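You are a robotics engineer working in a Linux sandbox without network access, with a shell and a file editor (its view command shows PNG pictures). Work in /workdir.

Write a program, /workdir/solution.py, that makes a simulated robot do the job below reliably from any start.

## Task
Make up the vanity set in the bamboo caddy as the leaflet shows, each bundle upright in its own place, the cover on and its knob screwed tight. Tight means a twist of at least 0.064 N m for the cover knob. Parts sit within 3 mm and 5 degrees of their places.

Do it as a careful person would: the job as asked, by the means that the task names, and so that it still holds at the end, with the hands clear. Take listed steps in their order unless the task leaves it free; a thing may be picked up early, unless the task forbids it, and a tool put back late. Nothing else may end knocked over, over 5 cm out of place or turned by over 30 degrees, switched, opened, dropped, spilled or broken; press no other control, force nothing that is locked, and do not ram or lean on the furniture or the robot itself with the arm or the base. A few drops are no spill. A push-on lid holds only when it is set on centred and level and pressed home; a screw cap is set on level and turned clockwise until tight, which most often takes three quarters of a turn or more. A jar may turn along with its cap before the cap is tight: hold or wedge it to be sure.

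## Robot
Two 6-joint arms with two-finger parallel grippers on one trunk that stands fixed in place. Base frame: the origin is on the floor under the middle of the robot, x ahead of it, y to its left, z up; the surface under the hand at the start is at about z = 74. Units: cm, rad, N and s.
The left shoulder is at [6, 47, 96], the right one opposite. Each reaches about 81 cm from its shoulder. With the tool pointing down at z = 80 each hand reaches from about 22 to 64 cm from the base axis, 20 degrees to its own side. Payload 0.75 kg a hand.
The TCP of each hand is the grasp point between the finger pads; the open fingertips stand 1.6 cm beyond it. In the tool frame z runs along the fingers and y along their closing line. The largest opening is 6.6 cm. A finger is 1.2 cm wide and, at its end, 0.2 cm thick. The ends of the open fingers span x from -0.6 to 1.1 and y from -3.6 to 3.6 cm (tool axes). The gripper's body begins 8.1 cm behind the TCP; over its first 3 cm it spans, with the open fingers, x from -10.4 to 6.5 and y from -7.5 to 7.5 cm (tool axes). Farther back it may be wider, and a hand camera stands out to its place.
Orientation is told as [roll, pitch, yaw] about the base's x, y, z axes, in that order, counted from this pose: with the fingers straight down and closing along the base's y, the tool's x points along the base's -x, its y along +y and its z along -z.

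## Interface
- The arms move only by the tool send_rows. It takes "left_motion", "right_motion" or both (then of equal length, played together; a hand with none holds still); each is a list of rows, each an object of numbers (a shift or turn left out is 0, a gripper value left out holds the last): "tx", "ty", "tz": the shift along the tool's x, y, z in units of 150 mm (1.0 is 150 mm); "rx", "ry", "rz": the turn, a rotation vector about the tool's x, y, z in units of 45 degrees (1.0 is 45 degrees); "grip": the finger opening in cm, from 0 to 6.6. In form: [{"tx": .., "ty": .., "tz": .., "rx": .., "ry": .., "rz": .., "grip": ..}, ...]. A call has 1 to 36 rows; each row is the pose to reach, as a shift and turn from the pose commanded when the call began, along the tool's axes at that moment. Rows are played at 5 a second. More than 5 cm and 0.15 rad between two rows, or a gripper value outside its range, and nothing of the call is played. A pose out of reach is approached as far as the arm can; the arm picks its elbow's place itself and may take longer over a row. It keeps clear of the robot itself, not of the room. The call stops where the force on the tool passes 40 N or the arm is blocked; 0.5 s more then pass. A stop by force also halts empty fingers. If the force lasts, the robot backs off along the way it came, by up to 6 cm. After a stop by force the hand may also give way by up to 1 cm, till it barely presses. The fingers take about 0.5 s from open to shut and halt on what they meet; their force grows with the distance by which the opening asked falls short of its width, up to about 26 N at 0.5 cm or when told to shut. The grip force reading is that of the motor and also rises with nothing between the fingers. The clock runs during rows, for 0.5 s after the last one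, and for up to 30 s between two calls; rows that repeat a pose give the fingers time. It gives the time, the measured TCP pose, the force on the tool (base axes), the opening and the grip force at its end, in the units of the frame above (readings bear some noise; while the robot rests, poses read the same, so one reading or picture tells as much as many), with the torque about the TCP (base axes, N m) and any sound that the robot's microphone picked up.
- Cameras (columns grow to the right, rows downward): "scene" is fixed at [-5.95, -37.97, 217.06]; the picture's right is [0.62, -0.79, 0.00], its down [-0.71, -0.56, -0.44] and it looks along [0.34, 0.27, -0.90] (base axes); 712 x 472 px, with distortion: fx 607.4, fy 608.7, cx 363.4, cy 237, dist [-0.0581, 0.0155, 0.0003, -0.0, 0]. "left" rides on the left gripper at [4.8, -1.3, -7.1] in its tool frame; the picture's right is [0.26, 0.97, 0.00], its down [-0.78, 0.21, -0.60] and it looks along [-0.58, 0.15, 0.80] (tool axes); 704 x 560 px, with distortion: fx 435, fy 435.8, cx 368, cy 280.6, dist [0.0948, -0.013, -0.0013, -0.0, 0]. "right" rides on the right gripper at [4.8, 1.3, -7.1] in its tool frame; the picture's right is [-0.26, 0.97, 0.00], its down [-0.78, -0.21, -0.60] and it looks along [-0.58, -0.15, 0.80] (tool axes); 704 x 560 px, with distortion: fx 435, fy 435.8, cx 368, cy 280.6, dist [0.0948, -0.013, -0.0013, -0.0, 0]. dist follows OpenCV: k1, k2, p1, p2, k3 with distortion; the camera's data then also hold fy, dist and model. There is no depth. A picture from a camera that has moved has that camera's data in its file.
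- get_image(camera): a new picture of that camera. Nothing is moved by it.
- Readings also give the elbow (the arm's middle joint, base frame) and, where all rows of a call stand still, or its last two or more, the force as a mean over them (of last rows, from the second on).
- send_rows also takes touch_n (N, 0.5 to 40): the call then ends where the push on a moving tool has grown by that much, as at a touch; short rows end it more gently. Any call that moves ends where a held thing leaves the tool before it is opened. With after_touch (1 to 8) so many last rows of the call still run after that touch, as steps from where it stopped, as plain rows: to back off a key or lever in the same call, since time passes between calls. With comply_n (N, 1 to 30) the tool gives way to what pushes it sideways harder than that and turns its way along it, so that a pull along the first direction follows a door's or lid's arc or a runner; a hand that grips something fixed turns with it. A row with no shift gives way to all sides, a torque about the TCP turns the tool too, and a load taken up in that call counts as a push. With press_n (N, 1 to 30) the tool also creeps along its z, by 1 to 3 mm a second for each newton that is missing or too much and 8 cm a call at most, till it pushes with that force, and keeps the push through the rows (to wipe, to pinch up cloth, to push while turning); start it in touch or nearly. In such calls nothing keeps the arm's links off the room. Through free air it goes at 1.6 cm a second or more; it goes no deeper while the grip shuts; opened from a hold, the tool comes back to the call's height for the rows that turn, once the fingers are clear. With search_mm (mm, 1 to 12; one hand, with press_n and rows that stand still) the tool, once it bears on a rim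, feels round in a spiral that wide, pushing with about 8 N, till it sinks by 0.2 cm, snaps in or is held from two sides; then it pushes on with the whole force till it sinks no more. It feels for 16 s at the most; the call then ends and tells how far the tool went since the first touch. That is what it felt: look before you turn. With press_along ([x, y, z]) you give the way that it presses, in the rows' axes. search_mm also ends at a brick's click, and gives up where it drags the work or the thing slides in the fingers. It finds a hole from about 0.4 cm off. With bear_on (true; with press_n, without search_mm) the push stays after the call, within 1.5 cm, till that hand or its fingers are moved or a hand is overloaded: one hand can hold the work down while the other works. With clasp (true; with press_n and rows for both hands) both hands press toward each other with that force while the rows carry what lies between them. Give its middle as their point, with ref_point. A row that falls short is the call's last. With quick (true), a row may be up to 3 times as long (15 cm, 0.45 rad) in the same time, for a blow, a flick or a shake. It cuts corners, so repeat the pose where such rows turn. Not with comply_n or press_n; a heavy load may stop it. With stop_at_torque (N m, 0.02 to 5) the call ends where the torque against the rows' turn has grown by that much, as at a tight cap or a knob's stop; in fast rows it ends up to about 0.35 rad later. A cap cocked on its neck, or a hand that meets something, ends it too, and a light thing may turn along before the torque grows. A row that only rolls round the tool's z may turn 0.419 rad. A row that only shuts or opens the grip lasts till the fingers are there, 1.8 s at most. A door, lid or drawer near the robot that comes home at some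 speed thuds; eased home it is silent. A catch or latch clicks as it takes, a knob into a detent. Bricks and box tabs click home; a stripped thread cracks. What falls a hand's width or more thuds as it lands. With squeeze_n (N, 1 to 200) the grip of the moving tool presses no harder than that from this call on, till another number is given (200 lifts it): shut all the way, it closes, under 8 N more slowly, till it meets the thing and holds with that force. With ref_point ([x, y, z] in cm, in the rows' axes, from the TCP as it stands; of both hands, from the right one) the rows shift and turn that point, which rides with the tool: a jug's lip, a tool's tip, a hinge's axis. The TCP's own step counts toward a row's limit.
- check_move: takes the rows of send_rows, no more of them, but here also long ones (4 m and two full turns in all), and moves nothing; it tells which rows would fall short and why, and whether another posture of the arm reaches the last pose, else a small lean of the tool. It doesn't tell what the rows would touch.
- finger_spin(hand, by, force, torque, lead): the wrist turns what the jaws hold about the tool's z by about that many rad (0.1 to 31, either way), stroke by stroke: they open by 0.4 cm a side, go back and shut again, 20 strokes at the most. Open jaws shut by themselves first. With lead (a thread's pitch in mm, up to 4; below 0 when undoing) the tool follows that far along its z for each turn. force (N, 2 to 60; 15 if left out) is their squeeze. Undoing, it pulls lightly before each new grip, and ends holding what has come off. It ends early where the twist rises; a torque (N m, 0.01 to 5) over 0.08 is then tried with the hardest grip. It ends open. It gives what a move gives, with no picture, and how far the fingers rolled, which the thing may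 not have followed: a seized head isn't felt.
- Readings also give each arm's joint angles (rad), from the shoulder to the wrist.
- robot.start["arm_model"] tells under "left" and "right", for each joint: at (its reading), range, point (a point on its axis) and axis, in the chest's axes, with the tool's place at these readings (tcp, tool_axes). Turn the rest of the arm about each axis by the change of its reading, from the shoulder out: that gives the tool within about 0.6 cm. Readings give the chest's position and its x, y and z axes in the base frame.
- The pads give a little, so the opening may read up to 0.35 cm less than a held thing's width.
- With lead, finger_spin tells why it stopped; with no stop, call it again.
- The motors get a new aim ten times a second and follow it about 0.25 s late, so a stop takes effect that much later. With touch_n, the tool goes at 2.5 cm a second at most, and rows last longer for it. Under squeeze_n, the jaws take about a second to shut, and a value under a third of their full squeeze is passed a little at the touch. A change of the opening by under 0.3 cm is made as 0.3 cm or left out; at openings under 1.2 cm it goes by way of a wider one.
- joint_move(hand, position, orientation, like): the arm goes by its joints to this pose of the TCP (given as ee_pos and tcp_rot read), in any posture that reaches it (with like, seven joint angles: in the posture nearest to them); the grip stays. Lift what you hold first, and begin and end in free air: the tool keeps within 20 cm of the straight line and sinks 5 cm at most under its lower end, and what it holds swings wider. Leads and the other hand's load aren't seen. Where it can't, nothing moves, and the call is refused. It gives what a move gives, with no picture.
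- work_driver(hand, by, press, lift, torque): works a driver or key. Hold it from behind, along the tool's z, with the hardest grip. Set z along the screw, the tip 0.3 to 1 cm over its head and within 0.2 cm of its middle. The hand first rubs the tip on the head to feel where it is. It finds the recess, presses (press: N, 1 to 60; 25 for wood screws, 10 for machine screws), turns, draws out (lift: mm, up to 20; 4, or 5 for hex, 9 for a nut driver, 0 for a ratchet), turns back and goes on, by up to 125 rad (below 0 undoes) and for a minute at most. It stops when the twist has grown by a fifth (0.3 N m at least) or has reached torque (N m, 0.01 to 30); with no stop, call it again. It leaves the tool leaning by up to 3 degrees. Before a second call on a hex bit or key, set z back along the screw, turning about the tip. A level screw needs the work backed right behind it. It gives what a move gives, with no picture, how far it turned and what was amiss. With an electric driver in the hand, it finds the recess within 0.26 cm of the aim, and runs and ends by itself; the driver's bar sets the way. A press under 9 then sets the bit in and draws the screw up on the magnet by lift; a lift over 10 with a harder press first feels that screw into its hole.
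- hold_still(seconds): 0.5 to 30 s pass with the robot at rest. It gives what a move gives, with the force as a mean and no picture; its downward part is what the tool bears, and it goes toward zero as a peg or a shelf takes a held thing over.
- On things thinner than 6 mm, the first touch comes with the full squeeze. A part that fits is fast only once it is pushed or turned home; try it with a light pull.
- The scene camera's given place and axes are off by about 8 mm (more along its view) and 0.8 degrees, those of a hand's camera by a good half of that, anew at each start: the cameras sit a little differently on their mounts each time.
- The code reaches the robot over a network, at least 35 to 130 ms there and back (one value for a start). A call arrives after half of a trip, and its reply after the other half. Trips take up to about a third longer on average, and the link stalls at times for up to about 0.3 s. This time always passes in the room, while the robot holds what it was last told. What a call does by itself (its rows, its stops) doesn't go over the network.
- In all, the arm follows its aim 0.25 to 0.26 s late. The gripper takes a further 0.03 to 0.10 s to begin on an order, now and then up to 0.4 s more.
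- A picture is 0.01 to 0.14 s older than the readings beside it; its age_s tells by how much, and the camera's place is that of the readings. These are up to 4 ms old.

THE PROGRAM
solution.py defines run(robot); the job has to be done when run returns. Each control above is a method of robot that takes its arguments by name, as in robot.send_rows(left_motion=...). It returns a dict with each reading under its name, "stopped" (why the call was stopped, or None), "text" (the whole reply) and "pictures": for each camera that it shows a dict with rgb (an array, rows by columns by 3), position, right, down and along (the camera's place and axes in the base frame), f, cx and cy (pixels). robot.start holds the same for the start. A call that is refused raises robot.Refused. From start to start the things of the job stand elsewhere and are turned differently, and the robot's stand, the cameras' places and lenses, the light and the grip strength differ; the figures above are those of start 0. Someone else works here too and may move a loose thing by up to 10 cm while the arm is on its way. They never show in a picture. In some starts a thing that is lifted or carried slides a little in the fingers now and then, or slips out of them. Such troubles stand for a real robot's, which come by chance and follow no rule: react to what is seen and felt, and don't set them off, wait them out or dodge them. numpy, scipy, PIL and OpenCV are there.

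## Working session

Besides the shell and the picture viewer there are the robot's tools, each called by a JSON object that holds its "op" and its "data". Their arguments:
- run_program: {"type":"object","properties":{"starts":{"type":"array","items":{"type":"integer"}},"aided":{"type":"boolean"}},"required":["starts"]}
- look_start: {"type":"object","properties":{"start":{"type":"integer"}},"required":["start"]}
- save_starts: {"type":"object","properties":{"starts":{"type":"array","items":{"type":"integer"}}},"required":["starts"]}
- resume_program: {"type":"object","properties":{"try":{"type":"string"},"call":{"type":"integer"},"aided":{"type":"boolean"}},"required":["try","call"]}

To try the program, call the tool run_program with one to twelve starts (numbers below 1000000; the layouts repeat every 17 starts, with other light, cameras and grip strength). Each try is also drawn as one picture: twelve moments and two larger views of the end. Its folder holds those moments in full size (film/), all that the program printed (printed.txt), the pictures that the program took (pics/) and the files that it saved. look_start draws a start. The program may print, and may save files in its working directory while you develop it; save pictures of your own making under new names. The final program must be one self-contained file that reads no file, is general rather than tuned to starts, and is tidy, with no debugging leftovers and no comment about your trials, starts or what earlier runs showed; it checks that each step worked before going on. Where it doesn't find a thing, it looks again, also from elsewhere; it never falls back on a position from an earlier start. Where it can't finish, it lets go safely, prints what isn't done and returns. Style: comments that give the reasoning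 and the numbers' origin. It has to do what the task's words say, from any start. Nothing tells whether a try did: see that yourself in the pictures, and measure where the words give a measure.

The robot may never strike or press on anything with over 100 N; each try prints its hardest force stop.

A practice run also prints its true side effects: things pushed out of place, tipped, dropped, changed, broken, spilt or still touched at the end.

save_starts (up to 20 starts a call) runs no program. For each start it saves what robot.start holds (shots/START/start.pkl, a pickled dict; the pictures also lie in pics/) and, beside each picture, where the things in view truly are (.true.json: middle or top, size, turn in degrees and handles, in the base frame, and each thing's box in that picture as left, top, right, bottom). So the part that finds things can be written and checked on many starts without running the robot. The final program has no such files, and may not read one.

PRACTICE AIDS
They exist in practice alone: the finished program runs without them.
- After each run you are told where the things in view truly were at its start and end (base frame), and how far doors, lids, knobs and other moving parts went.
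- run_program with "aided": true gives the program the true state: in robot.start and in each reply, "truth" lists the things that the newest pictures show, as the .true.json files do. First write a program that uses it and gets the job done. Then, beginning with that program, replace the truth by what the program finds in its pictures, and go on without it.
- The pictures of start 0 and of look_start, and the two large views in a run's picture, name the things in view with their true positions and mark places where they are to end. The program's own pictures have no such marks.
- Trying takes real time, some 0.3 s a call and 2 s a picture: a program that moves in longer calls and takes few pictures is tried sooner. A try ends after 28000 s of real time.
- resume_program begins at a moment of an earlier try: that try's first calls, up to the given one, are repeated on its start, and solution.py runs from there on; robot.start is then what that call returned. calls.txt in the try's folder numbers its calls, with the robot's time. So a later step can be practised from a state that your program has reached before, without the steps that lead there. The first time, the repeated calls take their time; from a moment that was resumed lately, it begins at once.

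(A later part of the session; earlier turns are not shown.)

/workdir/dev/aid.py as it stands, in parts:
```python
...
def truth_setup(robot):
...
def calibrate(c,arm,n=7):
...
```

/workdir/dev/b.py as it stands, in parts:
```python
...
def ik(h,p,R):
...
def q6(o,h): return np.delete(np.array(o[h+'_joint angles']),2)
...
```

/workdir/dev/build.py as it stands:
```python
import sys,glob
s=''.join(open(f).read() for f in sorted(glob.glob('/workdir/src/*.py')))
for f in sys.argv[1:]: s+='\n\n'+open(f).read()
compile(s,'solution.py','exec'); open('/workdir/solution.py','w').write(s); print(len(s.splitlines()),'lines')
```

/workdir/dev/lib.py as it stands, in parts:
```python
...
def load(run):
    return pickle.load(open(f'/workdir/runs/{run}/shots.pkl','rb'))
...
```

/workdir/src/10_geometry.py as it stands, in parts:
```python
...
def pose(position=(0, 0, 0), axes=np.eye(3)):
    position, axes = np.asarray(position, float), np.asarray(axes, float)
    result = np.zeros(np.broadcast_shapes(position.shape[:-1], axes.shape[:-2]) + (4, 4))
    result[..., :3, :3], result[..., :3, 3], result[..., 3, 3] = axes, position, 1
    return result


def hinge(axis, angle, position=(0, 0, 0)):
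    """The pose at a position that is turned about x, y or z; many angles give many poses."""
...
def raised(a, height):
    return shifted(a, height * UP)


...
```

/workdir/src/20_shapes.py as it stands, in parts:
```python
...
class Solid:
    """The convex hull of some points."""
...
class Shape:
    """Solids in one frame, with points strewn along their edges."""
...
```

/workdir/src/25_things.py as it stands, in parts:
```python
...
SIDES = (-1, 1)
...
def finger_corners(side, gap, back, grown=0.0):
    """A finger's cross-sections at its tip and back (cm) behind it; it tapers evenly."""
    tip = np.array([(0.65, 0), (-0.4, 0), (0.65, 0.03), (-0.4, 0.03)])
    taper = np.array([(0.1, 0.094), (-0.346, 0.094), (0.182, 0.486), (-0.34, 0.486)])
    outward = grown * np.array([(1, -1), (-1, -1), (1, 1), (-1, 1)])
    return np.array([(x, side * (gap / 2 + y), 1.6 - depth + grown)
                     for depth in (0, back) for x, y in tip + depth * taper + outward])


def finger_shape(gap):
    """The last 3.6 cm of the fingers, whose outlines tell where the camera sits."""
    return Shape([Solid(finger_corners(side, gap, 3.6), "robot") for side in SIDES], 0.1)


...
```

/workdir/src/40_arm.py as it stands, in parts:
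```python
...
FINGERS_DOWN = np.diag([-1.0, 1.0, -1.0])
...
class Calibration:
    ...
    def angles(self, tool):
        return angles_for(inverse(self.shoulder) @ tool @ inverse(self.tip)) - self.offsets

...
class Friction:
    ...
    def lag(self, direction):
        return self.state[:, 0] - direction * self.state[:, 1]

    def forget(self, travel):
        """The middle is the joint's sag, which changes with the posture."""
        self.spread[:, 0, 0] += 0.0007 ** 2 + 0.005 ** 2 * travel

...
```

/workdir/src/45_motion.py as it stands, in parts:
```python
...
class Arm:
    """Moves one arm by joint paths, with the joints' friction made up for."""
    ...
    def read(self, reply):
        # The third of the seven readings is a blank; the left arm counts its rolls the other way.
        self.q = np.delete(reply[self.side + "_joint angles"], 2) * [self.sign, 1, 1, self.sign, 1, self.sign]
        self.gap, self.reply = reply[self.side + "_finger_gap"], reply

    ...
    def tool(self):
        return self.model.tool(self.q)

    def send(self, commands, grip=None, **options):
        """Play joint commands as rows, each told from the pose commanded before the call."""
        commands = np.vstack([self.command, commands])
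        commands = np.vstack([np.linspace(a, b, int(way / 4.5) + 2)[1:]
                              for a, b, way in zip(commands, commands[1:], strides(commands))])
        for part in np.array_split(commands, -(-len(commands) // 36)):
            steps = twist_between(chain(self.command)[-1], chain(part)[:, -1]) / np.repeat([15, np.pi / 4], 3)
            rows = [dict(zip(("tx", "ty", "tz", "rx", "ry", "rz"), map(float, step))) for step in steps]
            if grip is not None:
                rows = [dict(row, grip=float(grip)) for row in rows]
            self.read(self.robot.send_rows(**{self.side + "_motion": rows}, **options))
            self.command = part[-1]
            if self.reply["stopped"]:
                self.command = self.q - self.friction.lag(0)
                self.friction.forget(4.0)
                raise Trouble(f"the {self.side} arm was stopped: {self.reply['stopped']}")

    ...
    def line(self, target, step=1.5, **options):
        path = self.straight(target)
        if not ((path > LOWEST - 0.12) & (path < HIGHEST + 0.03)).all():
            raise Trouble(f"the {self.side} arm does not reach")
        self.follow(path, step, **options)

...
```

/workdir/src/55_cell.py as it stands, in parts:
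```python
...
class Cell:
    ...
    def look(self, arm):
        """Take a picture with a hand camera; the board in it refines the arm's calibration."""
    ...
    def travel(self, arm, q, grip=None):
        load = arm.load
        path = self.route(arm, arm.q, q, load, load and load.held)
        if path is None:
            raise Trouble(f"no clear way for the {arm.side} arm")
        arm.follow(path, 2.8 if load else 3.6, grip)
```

View /tmp/b3.png

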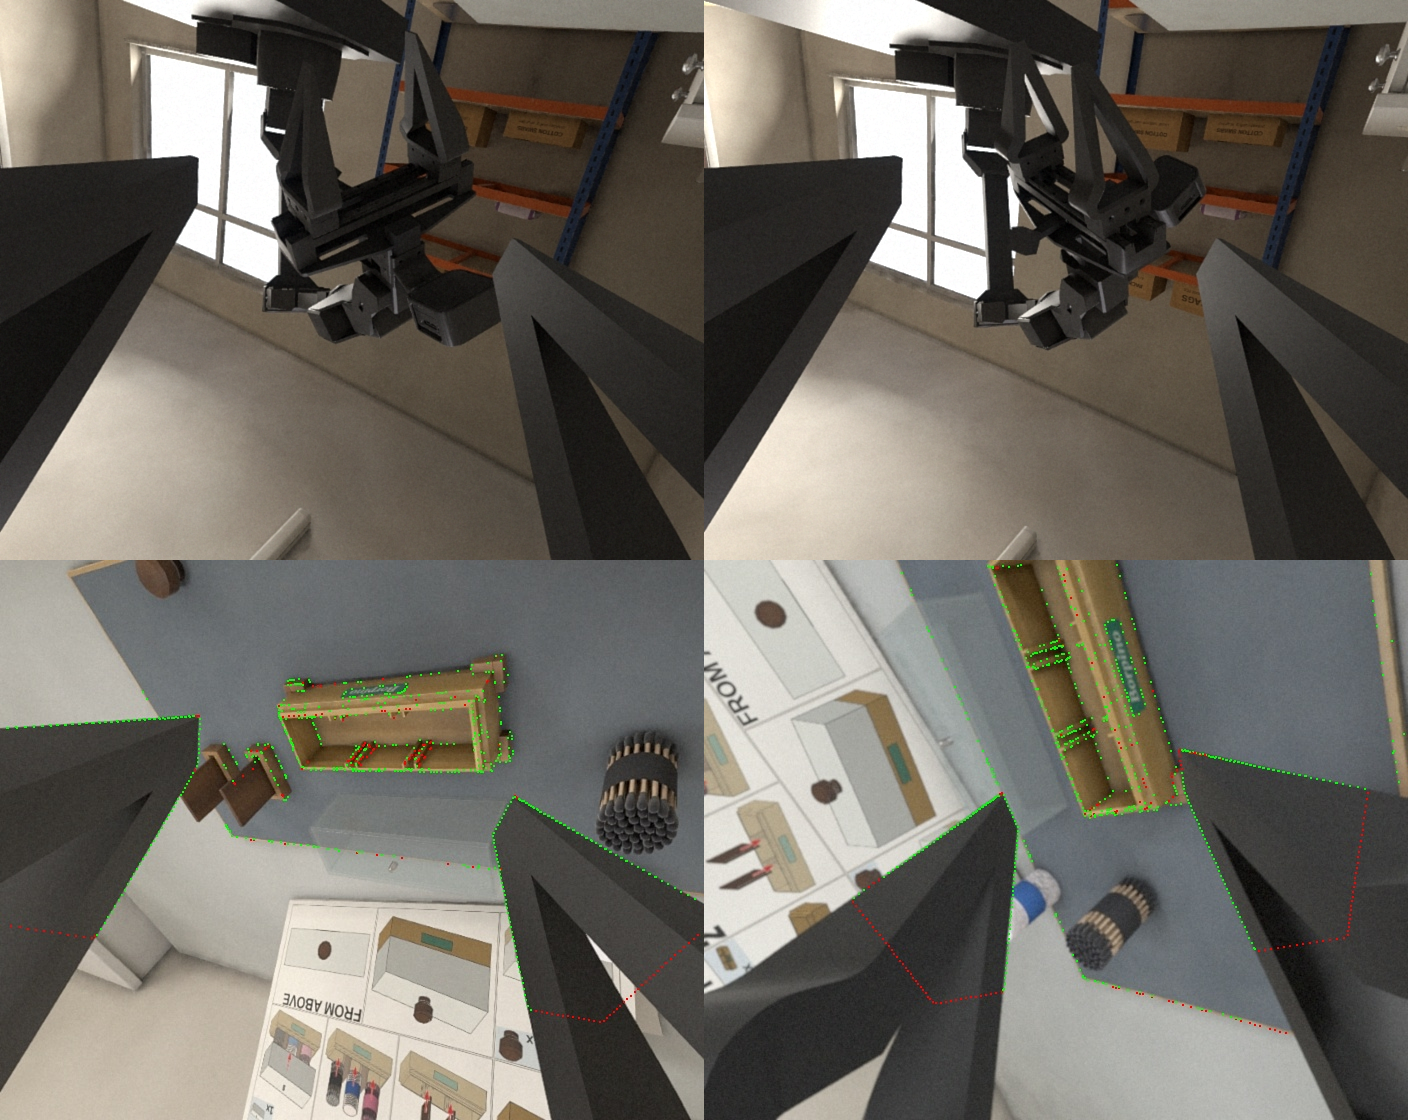

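```bash
cd /workdir; export OMP_NUM_THREADS=1; cat > /tmp/l.py <<'E'
import sys; sys.path.insert(0,'/workdir/dev')
from geo0 import *
L=pickle.load(open('/workdir/runs/003_start2/log.pkl','rb')); h='right'
q0=ik(h,L[1][1],L[1][2])
for tag,p,R,o in L[1:]:
    if tag in('rand',) : continue
    qc=ik(h,p,R); q=q6(o,h)
    if tag!='ax1': print(tag,((qc-q0)*1000).round().astype(int),((q-q0)*1000).round().astype(int),((q-qc)*1000).round().astype(int),o[h+'_force'])
E
python3 /tmp/l.py; sed -n 60,75p runs/005_start3/calls.txt | cut -c1-250
```

```text
go [0 0 0 0 0 0] [  2   0 -23   3  33  -5] [  2   0 -23   3  33  -5] [-0.8, -0.1, 0.3]
hold [0 0 0 0 0 0] [  2   0 -23   3  33  -5] [  2   0 -23   3  33  -5] [0.0, -0.1, 1.6]
hold [0 0 0 0 0 0] [  2   0 -23   3  33  -5] [  2   0 -23   3  33  -5] [0.0, 1.5, 1.1]
hold [0 0 0 0 0 0] [  2   0 -23   3  33  -5] [  2   0 -23   3  33  -5] [-0.7, 0.4, 1.3]
ax0 [-2  4 -6  0  2 -2] [  2   4 -23   3  33  -5] [  4   0 -17   3  31  -3] [-0.9, -0.1, 0.1]
ax0 [ -4   8 -12   0   4  -4] [  0   9 -23   3  33  -7] [  4   1 -11   3  29  -3] [-2.9, -1.6, 0.4]
ax0 [ -6  12 -18   0   7  -6] [ -3  11 -23   3  35 -10] [ 3 -1 -5  3 29 -4] [-3.4, -2.4, -0.6]
ax0 [ -8  15 -24   0   9  -8] [ -3  14 -30   3  37 -10] [ 5 -1 -6  3 29 -2] [-4.0, -2.2, -0.2]
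ax0 [-10  19 -30   0  11 -10] [ -7  20 -37   3  38 -14] [ 3  1 -7  3 28 -4] [-3.3, -2.4, 0.2]
ax0 [-12  23 -37   0  13 -12] [ -7  25 -44   3  40 -14] [ 5  2 -8  3 27 -2] [-3.7, -2.2, -0.6]
ax0 [-13  27 -43   0  15 -13] [-10  32 -55   3  45 -17] [  3   5 -12   3  30  -4] [-2.8, -2.0, 0.2]
ax0 [-15  31 -49   0  18 -15] [-12  35 -58   3  45 -19] [ 3  4 -9  3 28 -4] [-4.1, -2.0, -0.3]
ax0 [-13  27 -43   0  15 -13] [-12  35 -57   3  45 -19] [  1   8 -14   3  30  -6] [-2.1, -0.6, 0.0]
ax0 [-12  23 -37   0  13 -12] [-12  35 -57   3  40 -19] [  0  12 -21   3  27  -7] [1.7, 1.0, 0.5]
ax0 [-10  19 -30   0  11 -10] [-12  35 -53   3  40 -19] [ -2  16 -23   3  30  -9] [1.9, 1.5, -0.4]
ax0 [ -8  15 -24   0   9  -8] [-12  35 -44   3  35 -19] [ -4  20 -20   3  27 -11] [3.1, 2.3, 0.1]
ax0 [ -6  12 -18   0   7  -6] [-12  35 -43   3  35 -19] [ -6  23 -25   3  29 -13] [2.5, 2.5, -0.3]
ax0 [ -4   8 -12   0   4  -4] [-10  34 -36   3  35 -19] [ -6  26 -24   3  31 -15] [4.8, 2.3, -0.7]
ax0 [-2  4 -6  0  2 -2] [ -8  32 -32   3  33 -15] [ -6  28 -26   3  31 -13] [4.8, 3.2, -0.6]
ax0 [0 0 0 0 0 0] [ -5  27 -23   3  30 -14] [ -5  27 -23   3  30 -14] [2.1, 1.7, -0.4]
ax0 [ 2 -4  6  0 -2  2] [ -5  23 -18   3  28 -12] [ -7  27 -24   3  31 -14] [3.9, 2.4, -0.6]
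ax0 [ 4 -8 12  0 -4  4] [ -5  20 -13   3  26 -12] [ -9  28 -25   3  31 -16] [4.9, 1.2, -0.9]
ax0 [  6 -11  18   0  -6   6] [-1 16 -9  3 24 -8] [ -7  27 -27   3  31 -14] [4.2, 2.1, 0.3]
ax0 [  8 -15  24   0  -8   8] [ 4 13 -1  3 23 -5] [ -4  28 -25   3  32 -13] [4.1, 2.2, 0.1]
ax0 [ 10 -19  30   0 -10  10] [ 4 13 -1  3 23 -5] [ -6  32 -31   3  34 -15] [4.5, 2.2, -0.7]
ax0 [ 12 -23  35   0 -12  12] [ 6  6  6  3 21 -3] [ -6  29 -29   3  34 -15] [4.0, 2.2, -0.1]
ax0 [ 14 -27  41   0 -15  14] [ 6 -1 15  3 17 -1] [ -8  26 -26   3  32 -15] [3.5, 2.3, -0.5]
ax0 [ 16 -30  47   0 -17  16] [ 9 -3 17  3 17  0] [ -7  27 -30   3  34 -16] [3.9, 1.5, -0.6]
ax0 [ 14 -27  41   0 -15  14] [ 9 -3 17  3 17  2] [ -5  24 -24   3  32 -12] [2.4, 1.9, -0.5]
ax0 [ 12 -23  35   0 -12  12] [ 9 -3 17  3 17  2] [ -3  20 -18   3  30 -10] [0.4, 1.2, -1.5]
ax0 [ 10 -19  30   0 -10  10] [ 9 -3 17  3 19  2] [ -1  16 -13   3  30  -8] [-0.2, 0.4, -1.4]
ax0 [  8 -15  24   0  -8   8] [11 -3 13  3 19  2] [  3  12 -11   3  28  -6] [-2.4, -1.6, -1.6]
ax0 [  6 -11  18   0  -6   6] [11 -3  8  3 23  2] [  5   8 -10   3  30  -4] [-2.7, -1.1, -0.8]
ax0 [ 4 -8 12  0 -4  4] [ 7 -3  1  3 24  0] [  3   5 -11   3  29  -4] [-3.2, -1.6, -1.6]
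ax0 [ 2 -4  6  0 -2  2] [ 6  0 -4  3 26 -1] [  4   4 -10   3  29  -3] [-3.9, -1.6, 0.0]
ax0 [0 0 0 0 0 0] [  6   2 -11   3  30  -3] [  6   2 -11   3  30  -3] [-3.9, -2.0, -0.6]
ax2 [ 0 -2 -3  0  4  0] [ -8   6 -15   3  33 -15] [ -8   8 -12   3  29 -15] [-2.5, -2.9, -0.1]
ax2 [ 0 -3 -5  0  9  0] [ -8   6 -16   3  33 -15] [ -8   9 -11   3  25 -15] [-1.7, -2.2, -0.9]
ax2 [ 0 -5 -8  0 13  0] [ -8   6 -20   3  40 -15] [ -8  11 -12   3  27 -15] [-2.3, -1.5, -0.8]
ax2 [  0  -7 -11   0  18   0] [ -8   6 -20   3  44 -15] [ -8  13  -9   3  27 -15] [-0.8, -0.5, -1.3]
ax2 [  0  -8 -14   0  22   0] [ -7   6 -22   3  45 -15] [ -7  14  -8   3  24 -15] [-1.4, -1.2, -1.5]
ax2 [  0 -10 -16   0  26   0] [ -7   6 -23   3  51 -14] [ -7  16  -7   3  25 -14] [-0.9, -0.8, -0.8]
ax2 [  0 -12 -19   0  31   0] [ -7   6 -27   3  58 -14] [ -7  18  -8   3  28 -14] [-0.9, -1.7, -1.8]
ax2 [  0 -13 -22   0  35   0] [ -7   6 -27   3  59 -14] [ -7  19  -5   3  24 -14] [-1.8, -0.1, -0.4]
ax2 [  0 -12 -19   0  31   0] [ -7   6 -29   3  59 -14] [ -7  18 -10   3  29 -14] [0.4, 0.0, -1.6]
ax2 [  0 -10 -16   0  26   0] [ -7   6 -29   3  58 -14] [ -7  16 -13   3  32 -14] [-0.1, -0.9, -1.5]
ax2 [  0  -8 -14   0  22   0] [ -7   6 -29   3  52 -14] [ -7  14 -15   3  31 -14] [0.9, 0.0, 0.0]
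ax2 [  0  -7 -11   0  18   0] [ -7   6 -29   3  49 -14] [ -7  13 -18   3  32 -14] [0.0, -1.0, 1.0]
ax2 [ 0 -5 -8  0 13  0] [ -7   6 -29   3  47 -14] [ -7  11 -21   3  34 -14] [-0.1, -0.3, 0.5]
ax2 [ 0 -3 -5  0  9  0] [ -5   6 -27   3  40 -12] [ -5   9 -22   3  32 -12] [1.2, -0.1, 0.7]
ax2 [ 0 -2 -3  0  4  0] [ -5   6 -27   3  35 -12] [ -5   8 -24   3  31 -12] [1.0, -0.6, 1.2]
ax2 [0 0 0 0 0 0] [ -5   6 -23   3  30 -12] [ -5   6 -23   3  30 -12] [0.6, 0.0, 1.2]
ax2 [ 0  2  3  0 -4  0] [ -5   6 -22   3  26 -12] [ -5   4 -25   3  31 -12] [0.5, 1.1, 1.3]
ax2 [ 0  3  5  0 -9  0] [ -5   9 -22   3  24 -12] [ -5   6 -27   3  33 -12] [-0.2, 0.3, 0.7]
ax2 [  0   5   8   0 -13   0] [ -5   9 -15   3  17 -12] [ -5   4 -23   3  31 -12] [-1.6, 0.0, 1.0]
ax2 [  0   7  10   0 -17   0] [ -5  11 -15   3  14 -12] [ -5   4 -25   3  32 -12] [1.1, 0.0, 1.7]
ax2 [  0   9  13   0 -22   0] [ -5  11  -9   3   7 -12] [ -5   2 -22   3  29 -12] [0.7, -0.3, 0.4]
ax2 [  0  11  15   0 -26   0] [ -5  11  -4   3   2 -12] [ -5   0 -20   3  29 -12] [-0.5, -0.3, 0.2]
ax2 [  0  12  18   0 -30   0] [ -5  14  -4   3  -2 -12] [ -5   2 -22   3  29 -12] [0.9, 0.3, 2.0]
ax2 [  0  14  20   0 -35   0] [ -5  16   1   3  -7 -12] [ -5   2 -19   3  28 -12] [-0.6, -1.0, 0.8]
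ax2 [  0  12  18   0 -30   0] [ -5  16   1   3  -5 -12] [ -5   4 -17   3  26 -12] [-0.4, -0.5, 0.5]
ax2 [  0  11  15   0 -26   0] [ -5  16   1   3   0 -12] [ -5   5 -15   3  27 -12] [0.6, 0.5, -0.1]
ax2 [  0   9  13   0 -22   0] [ -5  16   1   3   3 -12] [ -5   7 -12   3  25 -12] [-1.4, -1.1, -1.2]
ax2 [  0   7  10   0 -17   0] [ -5  16   1   3  10 -12] [ -5   9  -9   3  28 -12] [-1.9, -1.5, -0.7]
ax2 [  0   5   8   0 -13   0] [ -5  16   1   3  12 -12] [ -5  11  -7   3  26 -12] [-2.1, -1.8, -0.9]
ax2 [ 0  3  5  0 -9  0] [ -5  16   1   3  16 -12] [ -5  13  -4   3  25 -12] [-1.4, -1.6, -1.2]
ax2 [ 0  2  3  0 -4  0] [ -5  16  -2   3  21 -12] [ -5  14  -5   3  26 -12] [-0.4, -0.8, -2.1]
ax2 [0 0 0 0 0 0] [ -5  16  -4   3  23 -12] [ -5  16  -4   3  23 -12] [-0.7, -0.3, -1.4]
hold [ -44  -40 -105 -217 -138  157] [ -48  -36 -116 -208 -108  137] [ -4   4 -11   9  30 -20] [-3.3, -2.7, -1.0]
60 121.1 s send_rows
61 122.5 s send_rows
62 123.8 s send_rows
63 125.2 s send_rows
64 126.5 s send_rows
65 128.5 s send_rows
66 128.6 s get_image
67 133.1 s send_rows
68 137.2 s send_rows
69 138.6 s send_rows
70 139.9 s send_rows
71 141.3 s send_rows
72 142.7 s send_rows
73 144.0 s send_rows
74 145.4 s send_rows
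75 147.3 s send_rows
```

```bash
cd /workdir; python3 - <<'E'
p='/workdir/src/25_things.py'; s=open(p).read()
s=s.replace("tip = np.array([(0.65, 0), (-0.4, 0), (0.65, 0.03), (-0.4, 0.03)])","tip = np.array([(0.875, 0), (-0.175, 0), (0.875, 0.03), (-0.175, 0.03)])")
s=s.replace('''    return Shape([Solid(finger_corners(side, gap, 3.6), "robot") for side in SIDES], 0.1)''','''    fingers = [Solid(finger_corners(side, gap, 3.6), "robot") for side in SIDES]
    for finger in fingers:
        finger.edges = [edge for edge in finger.edges if min(edge[:2]) < 4]  # they go on at the back
    return Shape(fingers, 0.1)''')
open(p,'w').write(s)
E
cat >> dev/aid.py <<'E'
def logged(robot):
    log=[]; send=Arm.send
    def wrap(self,commands,grip=None,**k):
        c0=self.command.copy(); q0=self.q.copy(); send(self,commands,grip,**k)
        log.append(dict(side=self.side,c0=c0,q0=q0,cmds=np.array(commands),q=self.q.copy(),F=np.r_[self.reply.get(self.side+'_mean force',self.reply[self.side+'_force']),self.reply[self.side+'_wrist_torque']],gap=self.gap,gf=self.reply[self.side+'_gripper_force'],tag=getattr(robot,'tag_',''),t=self.reply['time']))
    Arm.send=wrap; return log
E
cat > dev/e2.py <<'E'
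class Tag: pass
def run(robot):
    tg=Tag(); log=logged(tg); c=truth_setup(robot); L,R=c.arms
    for a in c.arms: c.travel(a,a.park)
    calibrate(c,R,4)
    P=pose((8,-6,13))@hinge(Y,.5)@pose(axes=FINGERS_DOWN); q0=R.model.angles(P); c.travel(R,q0)
    tg.tag_='step'; rng=c.rng; cmd=R.command.copy()
    for k in range(140):
        d=rng.choice([-1,1],6)*rng.choice([.003,.006,.01,.015,.022,.032,.045],6)
        d=np.where(abs(cmd+d-q0)>.06,-d,d); cmd=cmd+d; R.send([cmd]*3)
    tg.tag_='back'
    for k in range(60):
        s=np.array([1,1,-1,1,1,1]); cmd=q0+rng.uniform(-.004,.004,6); away=cmd-s*(2*np.array([.005,.014,.01,.009,.003,.006])+(.006,.012,.02)[k%3])
        R.send([away,away]+[cmd]*3)
    tg.tag_='go'; P=pose((20,-6,5))@hinge(Y,.4)@pose(axes=FINGERS_DOWN); c.travel(R,R.model.angles(P),grip=0.0); R.line(raised(P,-2.5),1.0); tg.tag_='push'
    q1=R.q.copy(); c1=R.command.copy()
    for z in list(np.arange(.5,5.1,.5))+list(np.arange(4.5,-.1,-.5)):
        R.send([c1+R.model.angles(raised(P,-2.5-z))-R.model.angles(raised(P,-2.5))]*3); print(z,R.tool[:3,3],(R.command-R.q)*1000,log[-1]['F'])
        if z in(5,.5): v=c.look(R); print('   seen',v.board.twist*[1,1,1,57,57,57],v.board.count,v.board.support)
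    R.line(P,1.5)
    pickle.dump(log,open('log.pkl','wb'))
E
python3 dev/build.py dev/aid.py dev/e2.py; export OMP_NUM_THREADS=1 OPENBLAS_NUM_THREADS=1; time python3 dev/fake.py 3 2>&1 | tail -1
```

```text
1126 lines
calls 230 time 300.79999999999995
real	0m2.355s
user	0m2.269s
sys	0m0.124s
```

{"op": "run_program", "data": {"starts": [4,7], "aided": true}}

```text
start 4: the program crashed; ended at 303 s after 221 calls; force stops 1, the hardest at 44 N; side effects: none; picture: runs/006_start4/film.png
truly, at the start (base frame, cm): divider middle [49.6, -22.0, 78.5], turned -94.0 degrees; divider middle [49.1, -27.9, 78.5], turned -94.0 degrees; pink swab bundle middle [43.6, 16.3, 78.6], turned 67.0 degrees; blue banded pad stack middle [57.1, 8.2, 78.3], turned 138.0 degrees; black swab bundle middle [32.2, -13.0, 78.6], turned -31.0 degrees; clear cover middle [60.6, -7.3, 78.3], turned -75.0 degrees; cover knob middle [34.3, -2.3, 76.2], turned -131.0 degrees; bamboo caddy middle [45.7, -6.6, 76.9], turned -94.0 degrees; vanity set kitting board middle [46.7, -6.7, 75.2], turned -94.0 degrees
truly, at the end (base frame, cm): divider middle [49.6, -22.0, 78.5], turned -94.0 degrees; divider middle [49.2, -27.9, 78.5], turned -94.0 degrees; pink swab bundle middle [43.6, 16.3, 78.6], turned 67.0 degrees; blue banded pad stack middle [57.1, 8.2, 78.3], turned 138.0 degrees; black swab bundle middle [32.2, -13.0, 78.6], turned -31.0 degrees; clear cover middle [60.7, -7.3, 78.3], turned -75.0 degrees; cover knob middle [34.3, -2.3, 76.2], turned -131.0 degrees; bamboo caddy middle [45.7, -6.6, 76.9], turned -94.0 degrees; vanity set kitting board middle [46.7, -6.7, 75.2], turned -94.0 degrees
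p.float64(0.95), array([-0.  , -0.  , -0.  ,  0.  , -0.05, -0.01])) lag [ -4.17  -4.05  -1.85 -16.33   3.06  -0.47]
right 2 board 500 0.95 [-0.05 -0.02 -0.05 -0.24 -0.01 -0.01] fingers (264, np.float64(0.84), array([ 0.  ,  0.  ,  0.  ,  0.01, -0.02, -0.02])) lag [-1.73  4.86  0.34  7.29  0.3   1.1 ]
right 3 board 500 0.92 [-0.26  0.25  0.13  0.24 -0.    0.43] fingers (248, np.float64(0.97), array([-0.  , -0.  , -0.  , -0.02, -0.01, -0.02])) lag [  6.68  28.83 -55.24 -14.25  17.76 -22.34]
[[-0.61 -0.18 -0.04  0.01 -0.    0.01]
 [ 0.03  0.01 -0.01 -0.13  0.01 -0.04]
 [ 0.01  0.07  0.02 -0.   -0.   -0.  ]
 [ 0.34  0.44  0.33  0.    0.   -0.  ]]
[[6.79 7.91 3.18 0.04 0.06 0.18]
 [0.18 0.07 0.03 0.03 0.03 0.05]
 [0.68 0.7  0.64 0.03 0.03 0.04]
 [0.16 0.1  0.07 0.01 0.02 0.  ]]
[[  1.88  31.27 -52.3  -16.24  20.4  -17.68]
 [  2.98   9.74   7.05   3.92   2.4    2.34]]
0.5 [19.98 -6.09  1.99] [ -6.54   0.84  13.97 -12.52  -9.98   4.3 ] [-0.5   0.33  1.67 -0.03  0.03 -0.02]
   seen [-0.02  0.13  0.08  0.09  0.11  0.04] 18 0.8888888888888888
1.0 [20.   -5.94  1.68] [-6.45  6.71 13.49 -7.44 -5.98 -2.47] [0.62 0.4  1.54 0.03 0.01 0.02]
1.5 [20.03 -6.    1.33] [ -4.36  11.72  10.71  -9.83 -10.66   0.28] [-2.5  -2.15  7.63 -0.04  0.07  0.  ]
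2.0 [20.   -6.01  1.32] [ -0.27  24.84   8.64  -9.7  -24.04   2.54] [-8.65 -6.98 21.46 -0.11  0.11  0.04]
2.5 [19.97 -5.99  1.29] [  2.83  38.08   5.28 -11.07 -33.09   5.33] [-11.56  -9.84  29.05  -0.04   0.27   0.09]
Traceback (most recent call last):
  File "solution.py", line 1123, in run
    R.send([c1+R.model.angles(raised(P,-2.5-z))-R.model.angles(raised(P,-2.5))]*3); print(z,R.tool[:3,3],(R.command-R.q)*1000,log[-1]['F'])
    ~~~~~~^^^^^^^^^^^^^^^^^^^^^^^^^^^^^^^^^^^^^^^^^^^^^^^^^^^^^^^^^^^^^^^^^^^^^^^^
  File "solution.py", line 1101, in wrap
    c0=self.command.copy(); q0=self.q.copy(); send(self,commands,grip,**k)
                                              ~~~~^^^^^^^^^^^^^^^^^^^^^^^^
  File "solution.py", line 758, in send
    raise Trouble(f"the {self.side} arm was stopped: {self.reply['stopped']}")
<run_path>.Trouble: the right arm was stopped: stopped in row 2 (right hand): the force on the tool passed its limit at 44 N (the readings are from after the stop); the commanded pose is now the measured one

start 7: the program crashed; ended at 287 s after 211 calls; force stops 0; side effects: none; picture: runs/006_start7/film.png
truly, at the start (base frame, cm): divider middle [49.5, -20.6, 78.5], turned -86.0 degrees; divider middle [49.9, -26.6, 78.5], turned -86.0 degrees; pink swab bundle middle [33.9, -0.9, 78.6], turned -73.0 degrees; blue banded pad stack middle [59.7, -19.0, 78.3], turned 70.0 degrees; black swab bundle middle [38.2, -21.5, 78.6], turned 96.0 degrees; clear cover middle [55.2, -1.7, 78.3], turned -94.0 degrees; cover knob middle [48.6, -31.4, 76.2], turned 12.0 degrees; bamboo caddy middle [43.6, -6.0, 76.9], turned -86.0 degrees; vanity set kitting board middle [44.6, -5.9, 75.2], turned -86.0 degrees
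truly, at the end (base frame, cm): divider middle [49.5, -20.6, 78.5], turned -86.0 degrees; divider middle [49.9, -26.6, 78.5], turned -86.0 degrees; pink swab bundle middle [33.9, -0.9, 78.6], turned -73.0 degrees; blue banded pad stack middle [59.7, -19.0, 78.3], turned 70.0 degrees; black swab bundle middle [38.2, -21.5, 78.6], turned 96.0 degrees; clear cover middle [55.2, -1.7, 78.3], turned -94.0 degrees; cover knob middle [48.6, -31.4, 76.2], turned 12.0 degrees; bamboo caddy middle [43.6, -6.0, 76.9], turned -86.0 degrees; vanity set kitting board middle [44.6, -5.9, 75.2], turned -86.0 degrees; vanity set leaflet middle [80.4, 1.0, 87.3], turned -82.0 degrees
right 0 board 500 0.85 [-0.6  -1.43  0.76 -2.91  2.1  -0.57] fingers (239, np.float64(0.97), array([ 0.09,  0.16, -0.56,  0.43, -0.1 , -0.61])) lag [ 1.8  16.27 -8.78 -5.28 12.98 12.04]
right 1 board 500 0.81 [-0.13  0.8   0.6   1.47  1.21 -0.77] fingers (239, np.float64(0.95), array([-0.  ,  0.  ,  0.  , -0.  ,  0.02,  0.01])) lag [ 3.74  3.24 -4.73  4.08  0.42  2.49]
right 2 board 500 0.84 [0.01 0.06 0.05 0.1  0.02 0.04] fingers (264, np.float64(0.95), array([-0.  ,  0.  ,  0.  ,  0.06,  0.03, -0.  ])) lag [ -3.14   6.15  -6.64 -11.6    4.15  -7.04]
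right 3 board 500 0.95 [-0.11 -0.05  0.03  0.1   0.05  0.05] fingers (239, np.float64(0.97), array([ 0.  , -0.  , -0.  , -0.01, -0.03, -0.03])) lag [ -2.16  -1.07   9.49  -5.53 -10.53   2.43]
[[-0.22 -0.36 -0.35 -0.   -0.    0.01]
 [ 0.03 -0.    0.   -0.08 -0.02  0.04]
 [ 0.    0.    0.02 -0.    0.    0.  ]
 [-0.14 -0.28  0.58  0.    0.    0.01]]
[[7.46 7.1  2.57 0.04 0.04 0.18]
 [0.18 0.06 0.05 0.02 0.04 0.05]
 [0.72 0.67 0.68 0.03 0.03 0.04]
 [0.16 0.09 0.06 0.01 0.02 0.  ]]
[[ -4.62  16.55  -6.62 -13.21   2.83   1.59]
 [  4.33   8.79   5.69   7.1    1.37   3.96]]
Traceback (most recent call last):
  File "solution.py", line 1120, in run
    tg.tag_='go'; P=pose((20,-6,5))@hinge(Y,.4)@pose(axes=FINGERS_DOWN); c.travel(R,R.model.angles(P),grip=0.0); R.line(raised(P,-2.5),1.0); tg.tag_='push'
                                                                         ~~~~~~~~^^^^^^^^^^^^^^^^^^^^^^^^^^^^^^
  File "solution.py", line 1054, in travel
    raise Trouble(f"no clear way for the {arm.side} arm")
<run_path>.Trouble: no clear way for the right arm
```

```bash
cd /workdir; python3 - <<'E'
p='/workdir/src/45_motion.py'; s=open(p).read()
s=s.replace('''                self.command = self.q - self.friction.lag(0)
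                self.friction.forget(4.0)
''','''                self.command = self.q.copy()  # as the robot does it after a stop
''')
open(p,'w').write(s)
p='/workdir/dev/e2.py'; s=open(p).read()
s=s.replace("def run(robot):\n    tg=Tag(); log=logged(tg); c=truth_setup(robot); L,R=c.arms","def run(robot):\n    tg=Tag(); log=logged(tg)\n    try: main(robot,tg,log)\n    finally: pickle.dump(log,open('log.pkl','wb'))\ndef main(robot,tg,log):\n    c=truth_setup(robot); L,R=c.arms")
s=s.replace("list(np.arange(.5,5.1,.5))+list(np.arange(4.5,-.1,-.5))","list(np.arange(.6,2.3,.2))+list(np.arange(2.0,.5,-.2))").replace("z in(5,.5)","abs(z-2.2)<.01 or z<.7").replace("(20,-6,5)","(12,-5,5)").replace("calibrate(c,R,4)","calibrate(c,R,7)")
open(p,'w').write(s)
E
python3 dev/build.py dev/aid.py dev/e2.py; export OMP_NUM_THREADS=1 OPENBLAS_NUM_THREADS=1; for s in 2 5 4 13; do python3 dev/fake.py $s 2>&1 | tail -1; done
```

```text
1129 lines
calls 231 time 311.8999999999998
calls 231 time 311.0999999999998
calls 231 time 311.49999999999983
calls 231 time 314.89999999999975
```

{"op": "run_program", "data": {"starts": [5,13], "aided": true}}

```text
start 5: the program ran to its end; ended at 326 s after 240 calls; force stops 0; side effects: none; picture: runs/007_start5/film.png
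truly, at the start (base frame, cm): divider middle [51.0, -10.0, 78.5], turned -91.0 degrees; divider middle [50.9, -16.0, 78.5], turned -91.0 degrees; pink swab bundle middle [36.2, 0.3, 78.6], turned -135.0 degrees; blue banded pad stack middle [59.7, 25.1, 78.3], turned 17.0 degrees; black swab bundle middle [36.0, 29.6, 78.6], turned 80.0 degrees; clear cover middle [61.0, 8.4, 78.3], turned 123.0 degrees; cover knob middle [31.2, 23.2, 75.3], turned -15.0 degrees; bamboo caddy middle [46.2, 5.1, 76.9], turned -91.0 degrees; vanity set kitting board middle [47.2, 5.1, 75.2], turned -91.0 degrees
truly, at the end (base frame, cm): divider middle [51.1, -9.9, 78.5], turned -91.0 degrees; divider middle [51.0, -15.9, 78.5], turned -91.0 degrees; pink swab bundle middle [36.2, 0.4, 78.6], turned -135.0 degrees; blue banded pad stack middle [59.7, 25.1, 78.3], turned 17.0 degrees; black swab bundle middle [36.0, 29.7, 78.6], turned 80.0 degrees; clear cover middle [61.0, 8.4, 78.3], turned 123.0 degrees; cover knob middle [31.2, 23.2, 75.3], turned -15.0 degrees; bamboo caddy middle [46.3, 5.1, 76.9], turned -91.0 degrees; vanity set kitting board middle [47.3, 5.1, 75.2], turned -91.0 degrees; vanity set leaflet middle [81.1, -5.6, 87.3], turned -92.0 degrees
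.04 -0.01 -0.12]
 [ 0.02  0.02 -0.01 -0.   -0.   -0.  ]
 [ 0.24 -0.05 -1.1   0.   -0.    0.01]]
[[6.91 9.18 2.51 0.03 0.03 0.17]
 [0.17 0.05 0.03 0.02 0.02 0.05]
 [0.29 0.37 0.57 0.02 0.02 0.04]
 [0.18 0.11 0.08 0.01 0.02 0.  ]]
[[ 1.47  6.05 -9.03 -6.72 -0.32  0.33]
 [ 2.68 10.32  5.44  3.83  1.33  2.81]]
0.6 [12.13 -5.03  1.57] [ 2.06  4.03  2.05  1.44 -3.64 -7.14] [-1.9  -1.44  1.4   0.    0.04 -0.04]
   seen [ 0.    0.01 -0.01  0.05 -0.02  0.01] 108 0.6944444444444444
0.8 [12.1  -5.05  1.6 ] [ 2.06  8.35  1.83  1.99 -7.26 -6.34] [-2.52 -3.13  3.04 -0.07  0.06 -0.01]
1.0 [12.04 -5.01  1.62] [ 2.07 12.68  1.59  0.56 -7.86 -6.55] [-2.94 -4.04  5.31 -0.1   0.09  0.  ]
1.2000000000000002 [12.03 -5.01  1.63] [  2.08  17.02   1.31   2.15 -11.44  -5.77] [-2.68 -4.69  6.63 -0.1   0.1  -0.01]
1.4000000000000004 [12.01 -5.02  1.63] [  2.09  21.4    0.98   2.75 -14.99  -6.01] [-4.39 -7.52 10.07 -0.1   0.11  0.02]
1.6000000000000005 [12.05 -4.99  1.55] [  4.09  23.79   0.61   0.37 -18.52  -0.25] [-6.59 -9.7  14.41 -0.17  0.14  0.  ]
1.8000000000000003 [12.05 -4.95  1.58] [  6.1   28.2    0.19  -4.   -22.02   6.49] [-10.46 -13.76  19.71  -0.15   0.11   0.01]
2.0000000000000004 [12.03 -4.96  1.59] [  6.11  32.63  -0.27  -3.35 -25.49   5.22] [-11.2  -14.83  22.25  -0.19   0.15   0.05]
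2.2000000000000006 [11.99 -4.97  1.61] [  6.12  37.08  -0.78  -4.68 -28.94   1.95] [-11.26 -15.52  24.16  -0.21   0.26   0.12]
   seen [-0.07  0.02  0.07  0.07  0.06  0.02] 116 0.7327586206896551
2.0 [12.01 -4.98  1.59] [  6.13  32.63  -0.32  -7.4  -25.45   5.29] [ -9.91 -14.2   22.55  -0.2    0.25   0.08]
1.8 [12.01 -4.98  1.59] [  6.11  28.2    0.14 -10.04 -21.98   8.55] [ -8.76 -12.36  20.85  -0.12   0.23   0.07]
1.6 [12.01 -4.98  1.59] [  6.1   23.79   0.57 -12.67 -18.49  11.8 ] [ -8.42 -10.69  18.55  -0.1    0.13   0.07]
1.4000000000000001 [12.04 -4.97  1.59] [  6.09  19.4    0.95 -13.28 -14.96  15.04] [-7.4  -9.12 17.11 -0.08  0.16  0.11]
1.2000000000000002 [12.04 -4.97  1.59] [  6.08  15.02   1.28 -15.88 -11.42  16.27] [-5.38 -7.13 14.46 -0.06  0.11  0.1 ]
1.0000000000000002 [12.06 -4.96  1.58] [  6.07  10.68   1.57 -16.46  -7.84  18.48] [-3.37 -5.14 11.58 -0.01  0.1   0.09]
0.8000000000000003 [12.02 -5.03  1.56] [  4.06   6.35   1.81 -16.02  -4.24  15.68] [-1.78 -2.68  8.31 -0.01  0.06  0.05]
0.6000000000000003 [12.05 -4.98  1.55] [  4.05   2.04   2.01 -14.57   1.38  15.87] [-0.37 -1.67  7.02 -0.03  0.08  0.07]
   seen [-0.01  0.02 -0.01  0.08 -0.    0.03] 116 0.7241379310344828

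start 13: the program ran to its end; ended at 338 s after 241 calls; force stops 0; side effects: none; picture: runs/007_start13/film.png
truly, at the start (base frame, cm): divider middle [46.1, -7.8, 78.5], turned -93.0 degrees; divider middle [45.8, -13.8, 78.5], turned -93.0 degrees; pink swab bundle middle [43.5, 25.8, 78.6], turned 172.0 degrees; blue banded pad stack middle [53.6, 19.9, 78.3], turned 100.0 degrees; black swab bundle middle [29.7, 21.5, 78.6], turned -13.0 degrees; clear cover middle [56.8, -9.7, 78.3], turned 62.0 degrees; cover knob middle [34.1, 10.9, 76.2], turned 180.0 degrees; bamboo caddy middle [41.8, 7.4, 76.9], turned -93.0 degrees; vanity set kitting board middle [42.8, 7.3, 75.2], turned -93.0 degrees
truly, at the end (base frame, cm): divider middle [46.1, -7.8, 78.5], turned -93.0 degrees; divider middle [45.8, -13.8, 78.5], turned -93.0 degrees; pink swab bundle middle [43.5, 25.9, 78.6], turned 172.0 degrees; blue banded pad stack middle [53.6, 19.9, 78.3], turned 100.0 degrees; black swab bundle middle [29.7, 21.6, 78.6], turned -13.0 degrees; clear cover middle [56.8, -9.7, 78.3], turned 62.0 degrees; cover knob middle [34.1, 11.0, 76.2], turned 180.0 degrees; bamboo caddy middle [41.8, 7.4, 76.9], turned -93.0 degrees; vanity set kitting board middle [42.8, 7.4, 75.2], turned -93.0 degrees; vanity set leaflet middle [77.1, 7.8, 87.3], turned -97.0 degrees
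.   -0.01  0.03 -0.05]
 [ 0.01  0.02  0.01 -0.   -0.   -0.  ]
 [ 0.07 -0.21 -0.66  0.   -0.    0.  ]]
[[5.78 9.8  2.31 0.02 0.03 0.18]
 [0.18 0.05 0.03 0.02 0.02 0.05]
 [0.28 0.31 0.55 0.02 0.02 0.04]
 [0.17 0.1  0.08 0.01 0.02 0.  ]]
[[-3.42  9.19 -1.11 -1.39 -1.17  3.69]
 [ 3.9  10.85  7.43  3.47  2.47  3.94]]
0.6 [11.99 -4.93  2.01] [  7.57  13.68  -0.19 -14.76   6.71  11.67] [ 0.52  0.45  1.47 -0.05  0.05 -0.03]
   seen [-0.01 -0.01  0.02  0.02  0.02  0.01] 129 0.6434108527131783
0.8 [12.07 -4.97  1.65] [  7.58  11.17  -0.36 -12.49   4.87  11.84] [ 0.07 -0.68  1.53 -0.01  0.05 -0.03]
1.0 [12.   -4.92  1.55] [  7.58  12.68  -0.57 -16.22   8.06  15.02] [ 0.18  0.06  1.82 -0.03  0.04  0.  ]
1.2000000000000002 [12.   -4.92  1.55] [  7.59  17.21  -0.83 -12.91   4.27  12.17] [-0.81 -3.05  5.87 -0.11  0.04 -0.03]
1.4000000000000004 [11.97 -4.94  1.56] [  7.6   21.76  -1.13 -13.58   0.52  14.29] [-2.39 -6.16  9.44 -0.16  0.09 -0.01]
1.6000000000000005 [11.94 -4.96  1.57] [  7.6   26.32  -1.47 -13.21  -3.21  13.38] [-3.88 -8.23 12.89 -0.12  0.08  0.01]
1.8000000000000003 [11.98 -4.88  1.58] [  9.61  30.91  -1.85 -11.81  -6.92  11.45] [-5.11 -9.97 15.26 -0.16  0.16  0.01]
2.0000000000000004 [11.98 -4.92  1.49] [  9.62  33.52  -2.28 -12.38 -10.59  10.49] [ -6.19 -11.9   18.76  -0.23   0.14   0.02]
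2.2000000000000006 [11.95 -4.94  1.5 ] [  9.62  38.15  -2.76 -11.91 -14.24  12.5 ] [ -7.97 -14.27  22.7   -0.25   0.23   0.  ]
   seen [-0.05 -0.01 -0.03  0.12  0.01  0.08] 107 0.6635514018691588
2.0 [11.97 -4.94  1.52] [  9.62  33.58  -2.41 -15.32 -10.53  16.46] [ -6.82 -13.17  21.55  -0.17   0.14   0.06]
1.8 [11.97 -4.94  1.52] [  9.61  28.96  -1.97 -18.76  -6.86  20.43] [ -6.48 -11.24  19.89  -0.15   0.19   0.07]
1.6 [11.97 -4.94  1.52] [  9.61  24.37  -1.57 -22.16  -3.17  22.36] [-4.69 -8.77 16.81 -0.11  0.14  0.05]
1.4000000000000001 [11.97 -4.9   1.61] [  9.6   21.79  -1.21 -22.54   0.56  22.27] [-2.21 -4.98 12.4  -0.06  0.13  0.06]
1.2000000000000002 [12.   -4.88  1.6 ] [  9.59  17.24  -0.9  -21.88   4.31  25.15] [-1.49 -3.64 10.68 -0.02  0.08  0.11]
1.0000000000000002 [11.96 -4.96  1.59] [  7.59  12.71  -0.63 -23.19   8.09  25.01] [-0.2  -1.81  8.27  0.    0.07  0.06]
0.8000000000000003 [11.99 -4.94  1.58] [  7.58   8.19  -0.41 -23.47  11.89  23.83] [1.19 0.53 5.16 0.03 0.02 0.07]
0.6000000000000003 [12.02 -4.92  1.57] [  7.57   3.7   -0.23 -22.72  15.73  22.63] [2.55 2.7  2.58 0.08 0.02 0.03]
   seen [ 0.03  0.02 -0.03 -0.01 -0.03 -0.03] 108 0.6018518518518519
```

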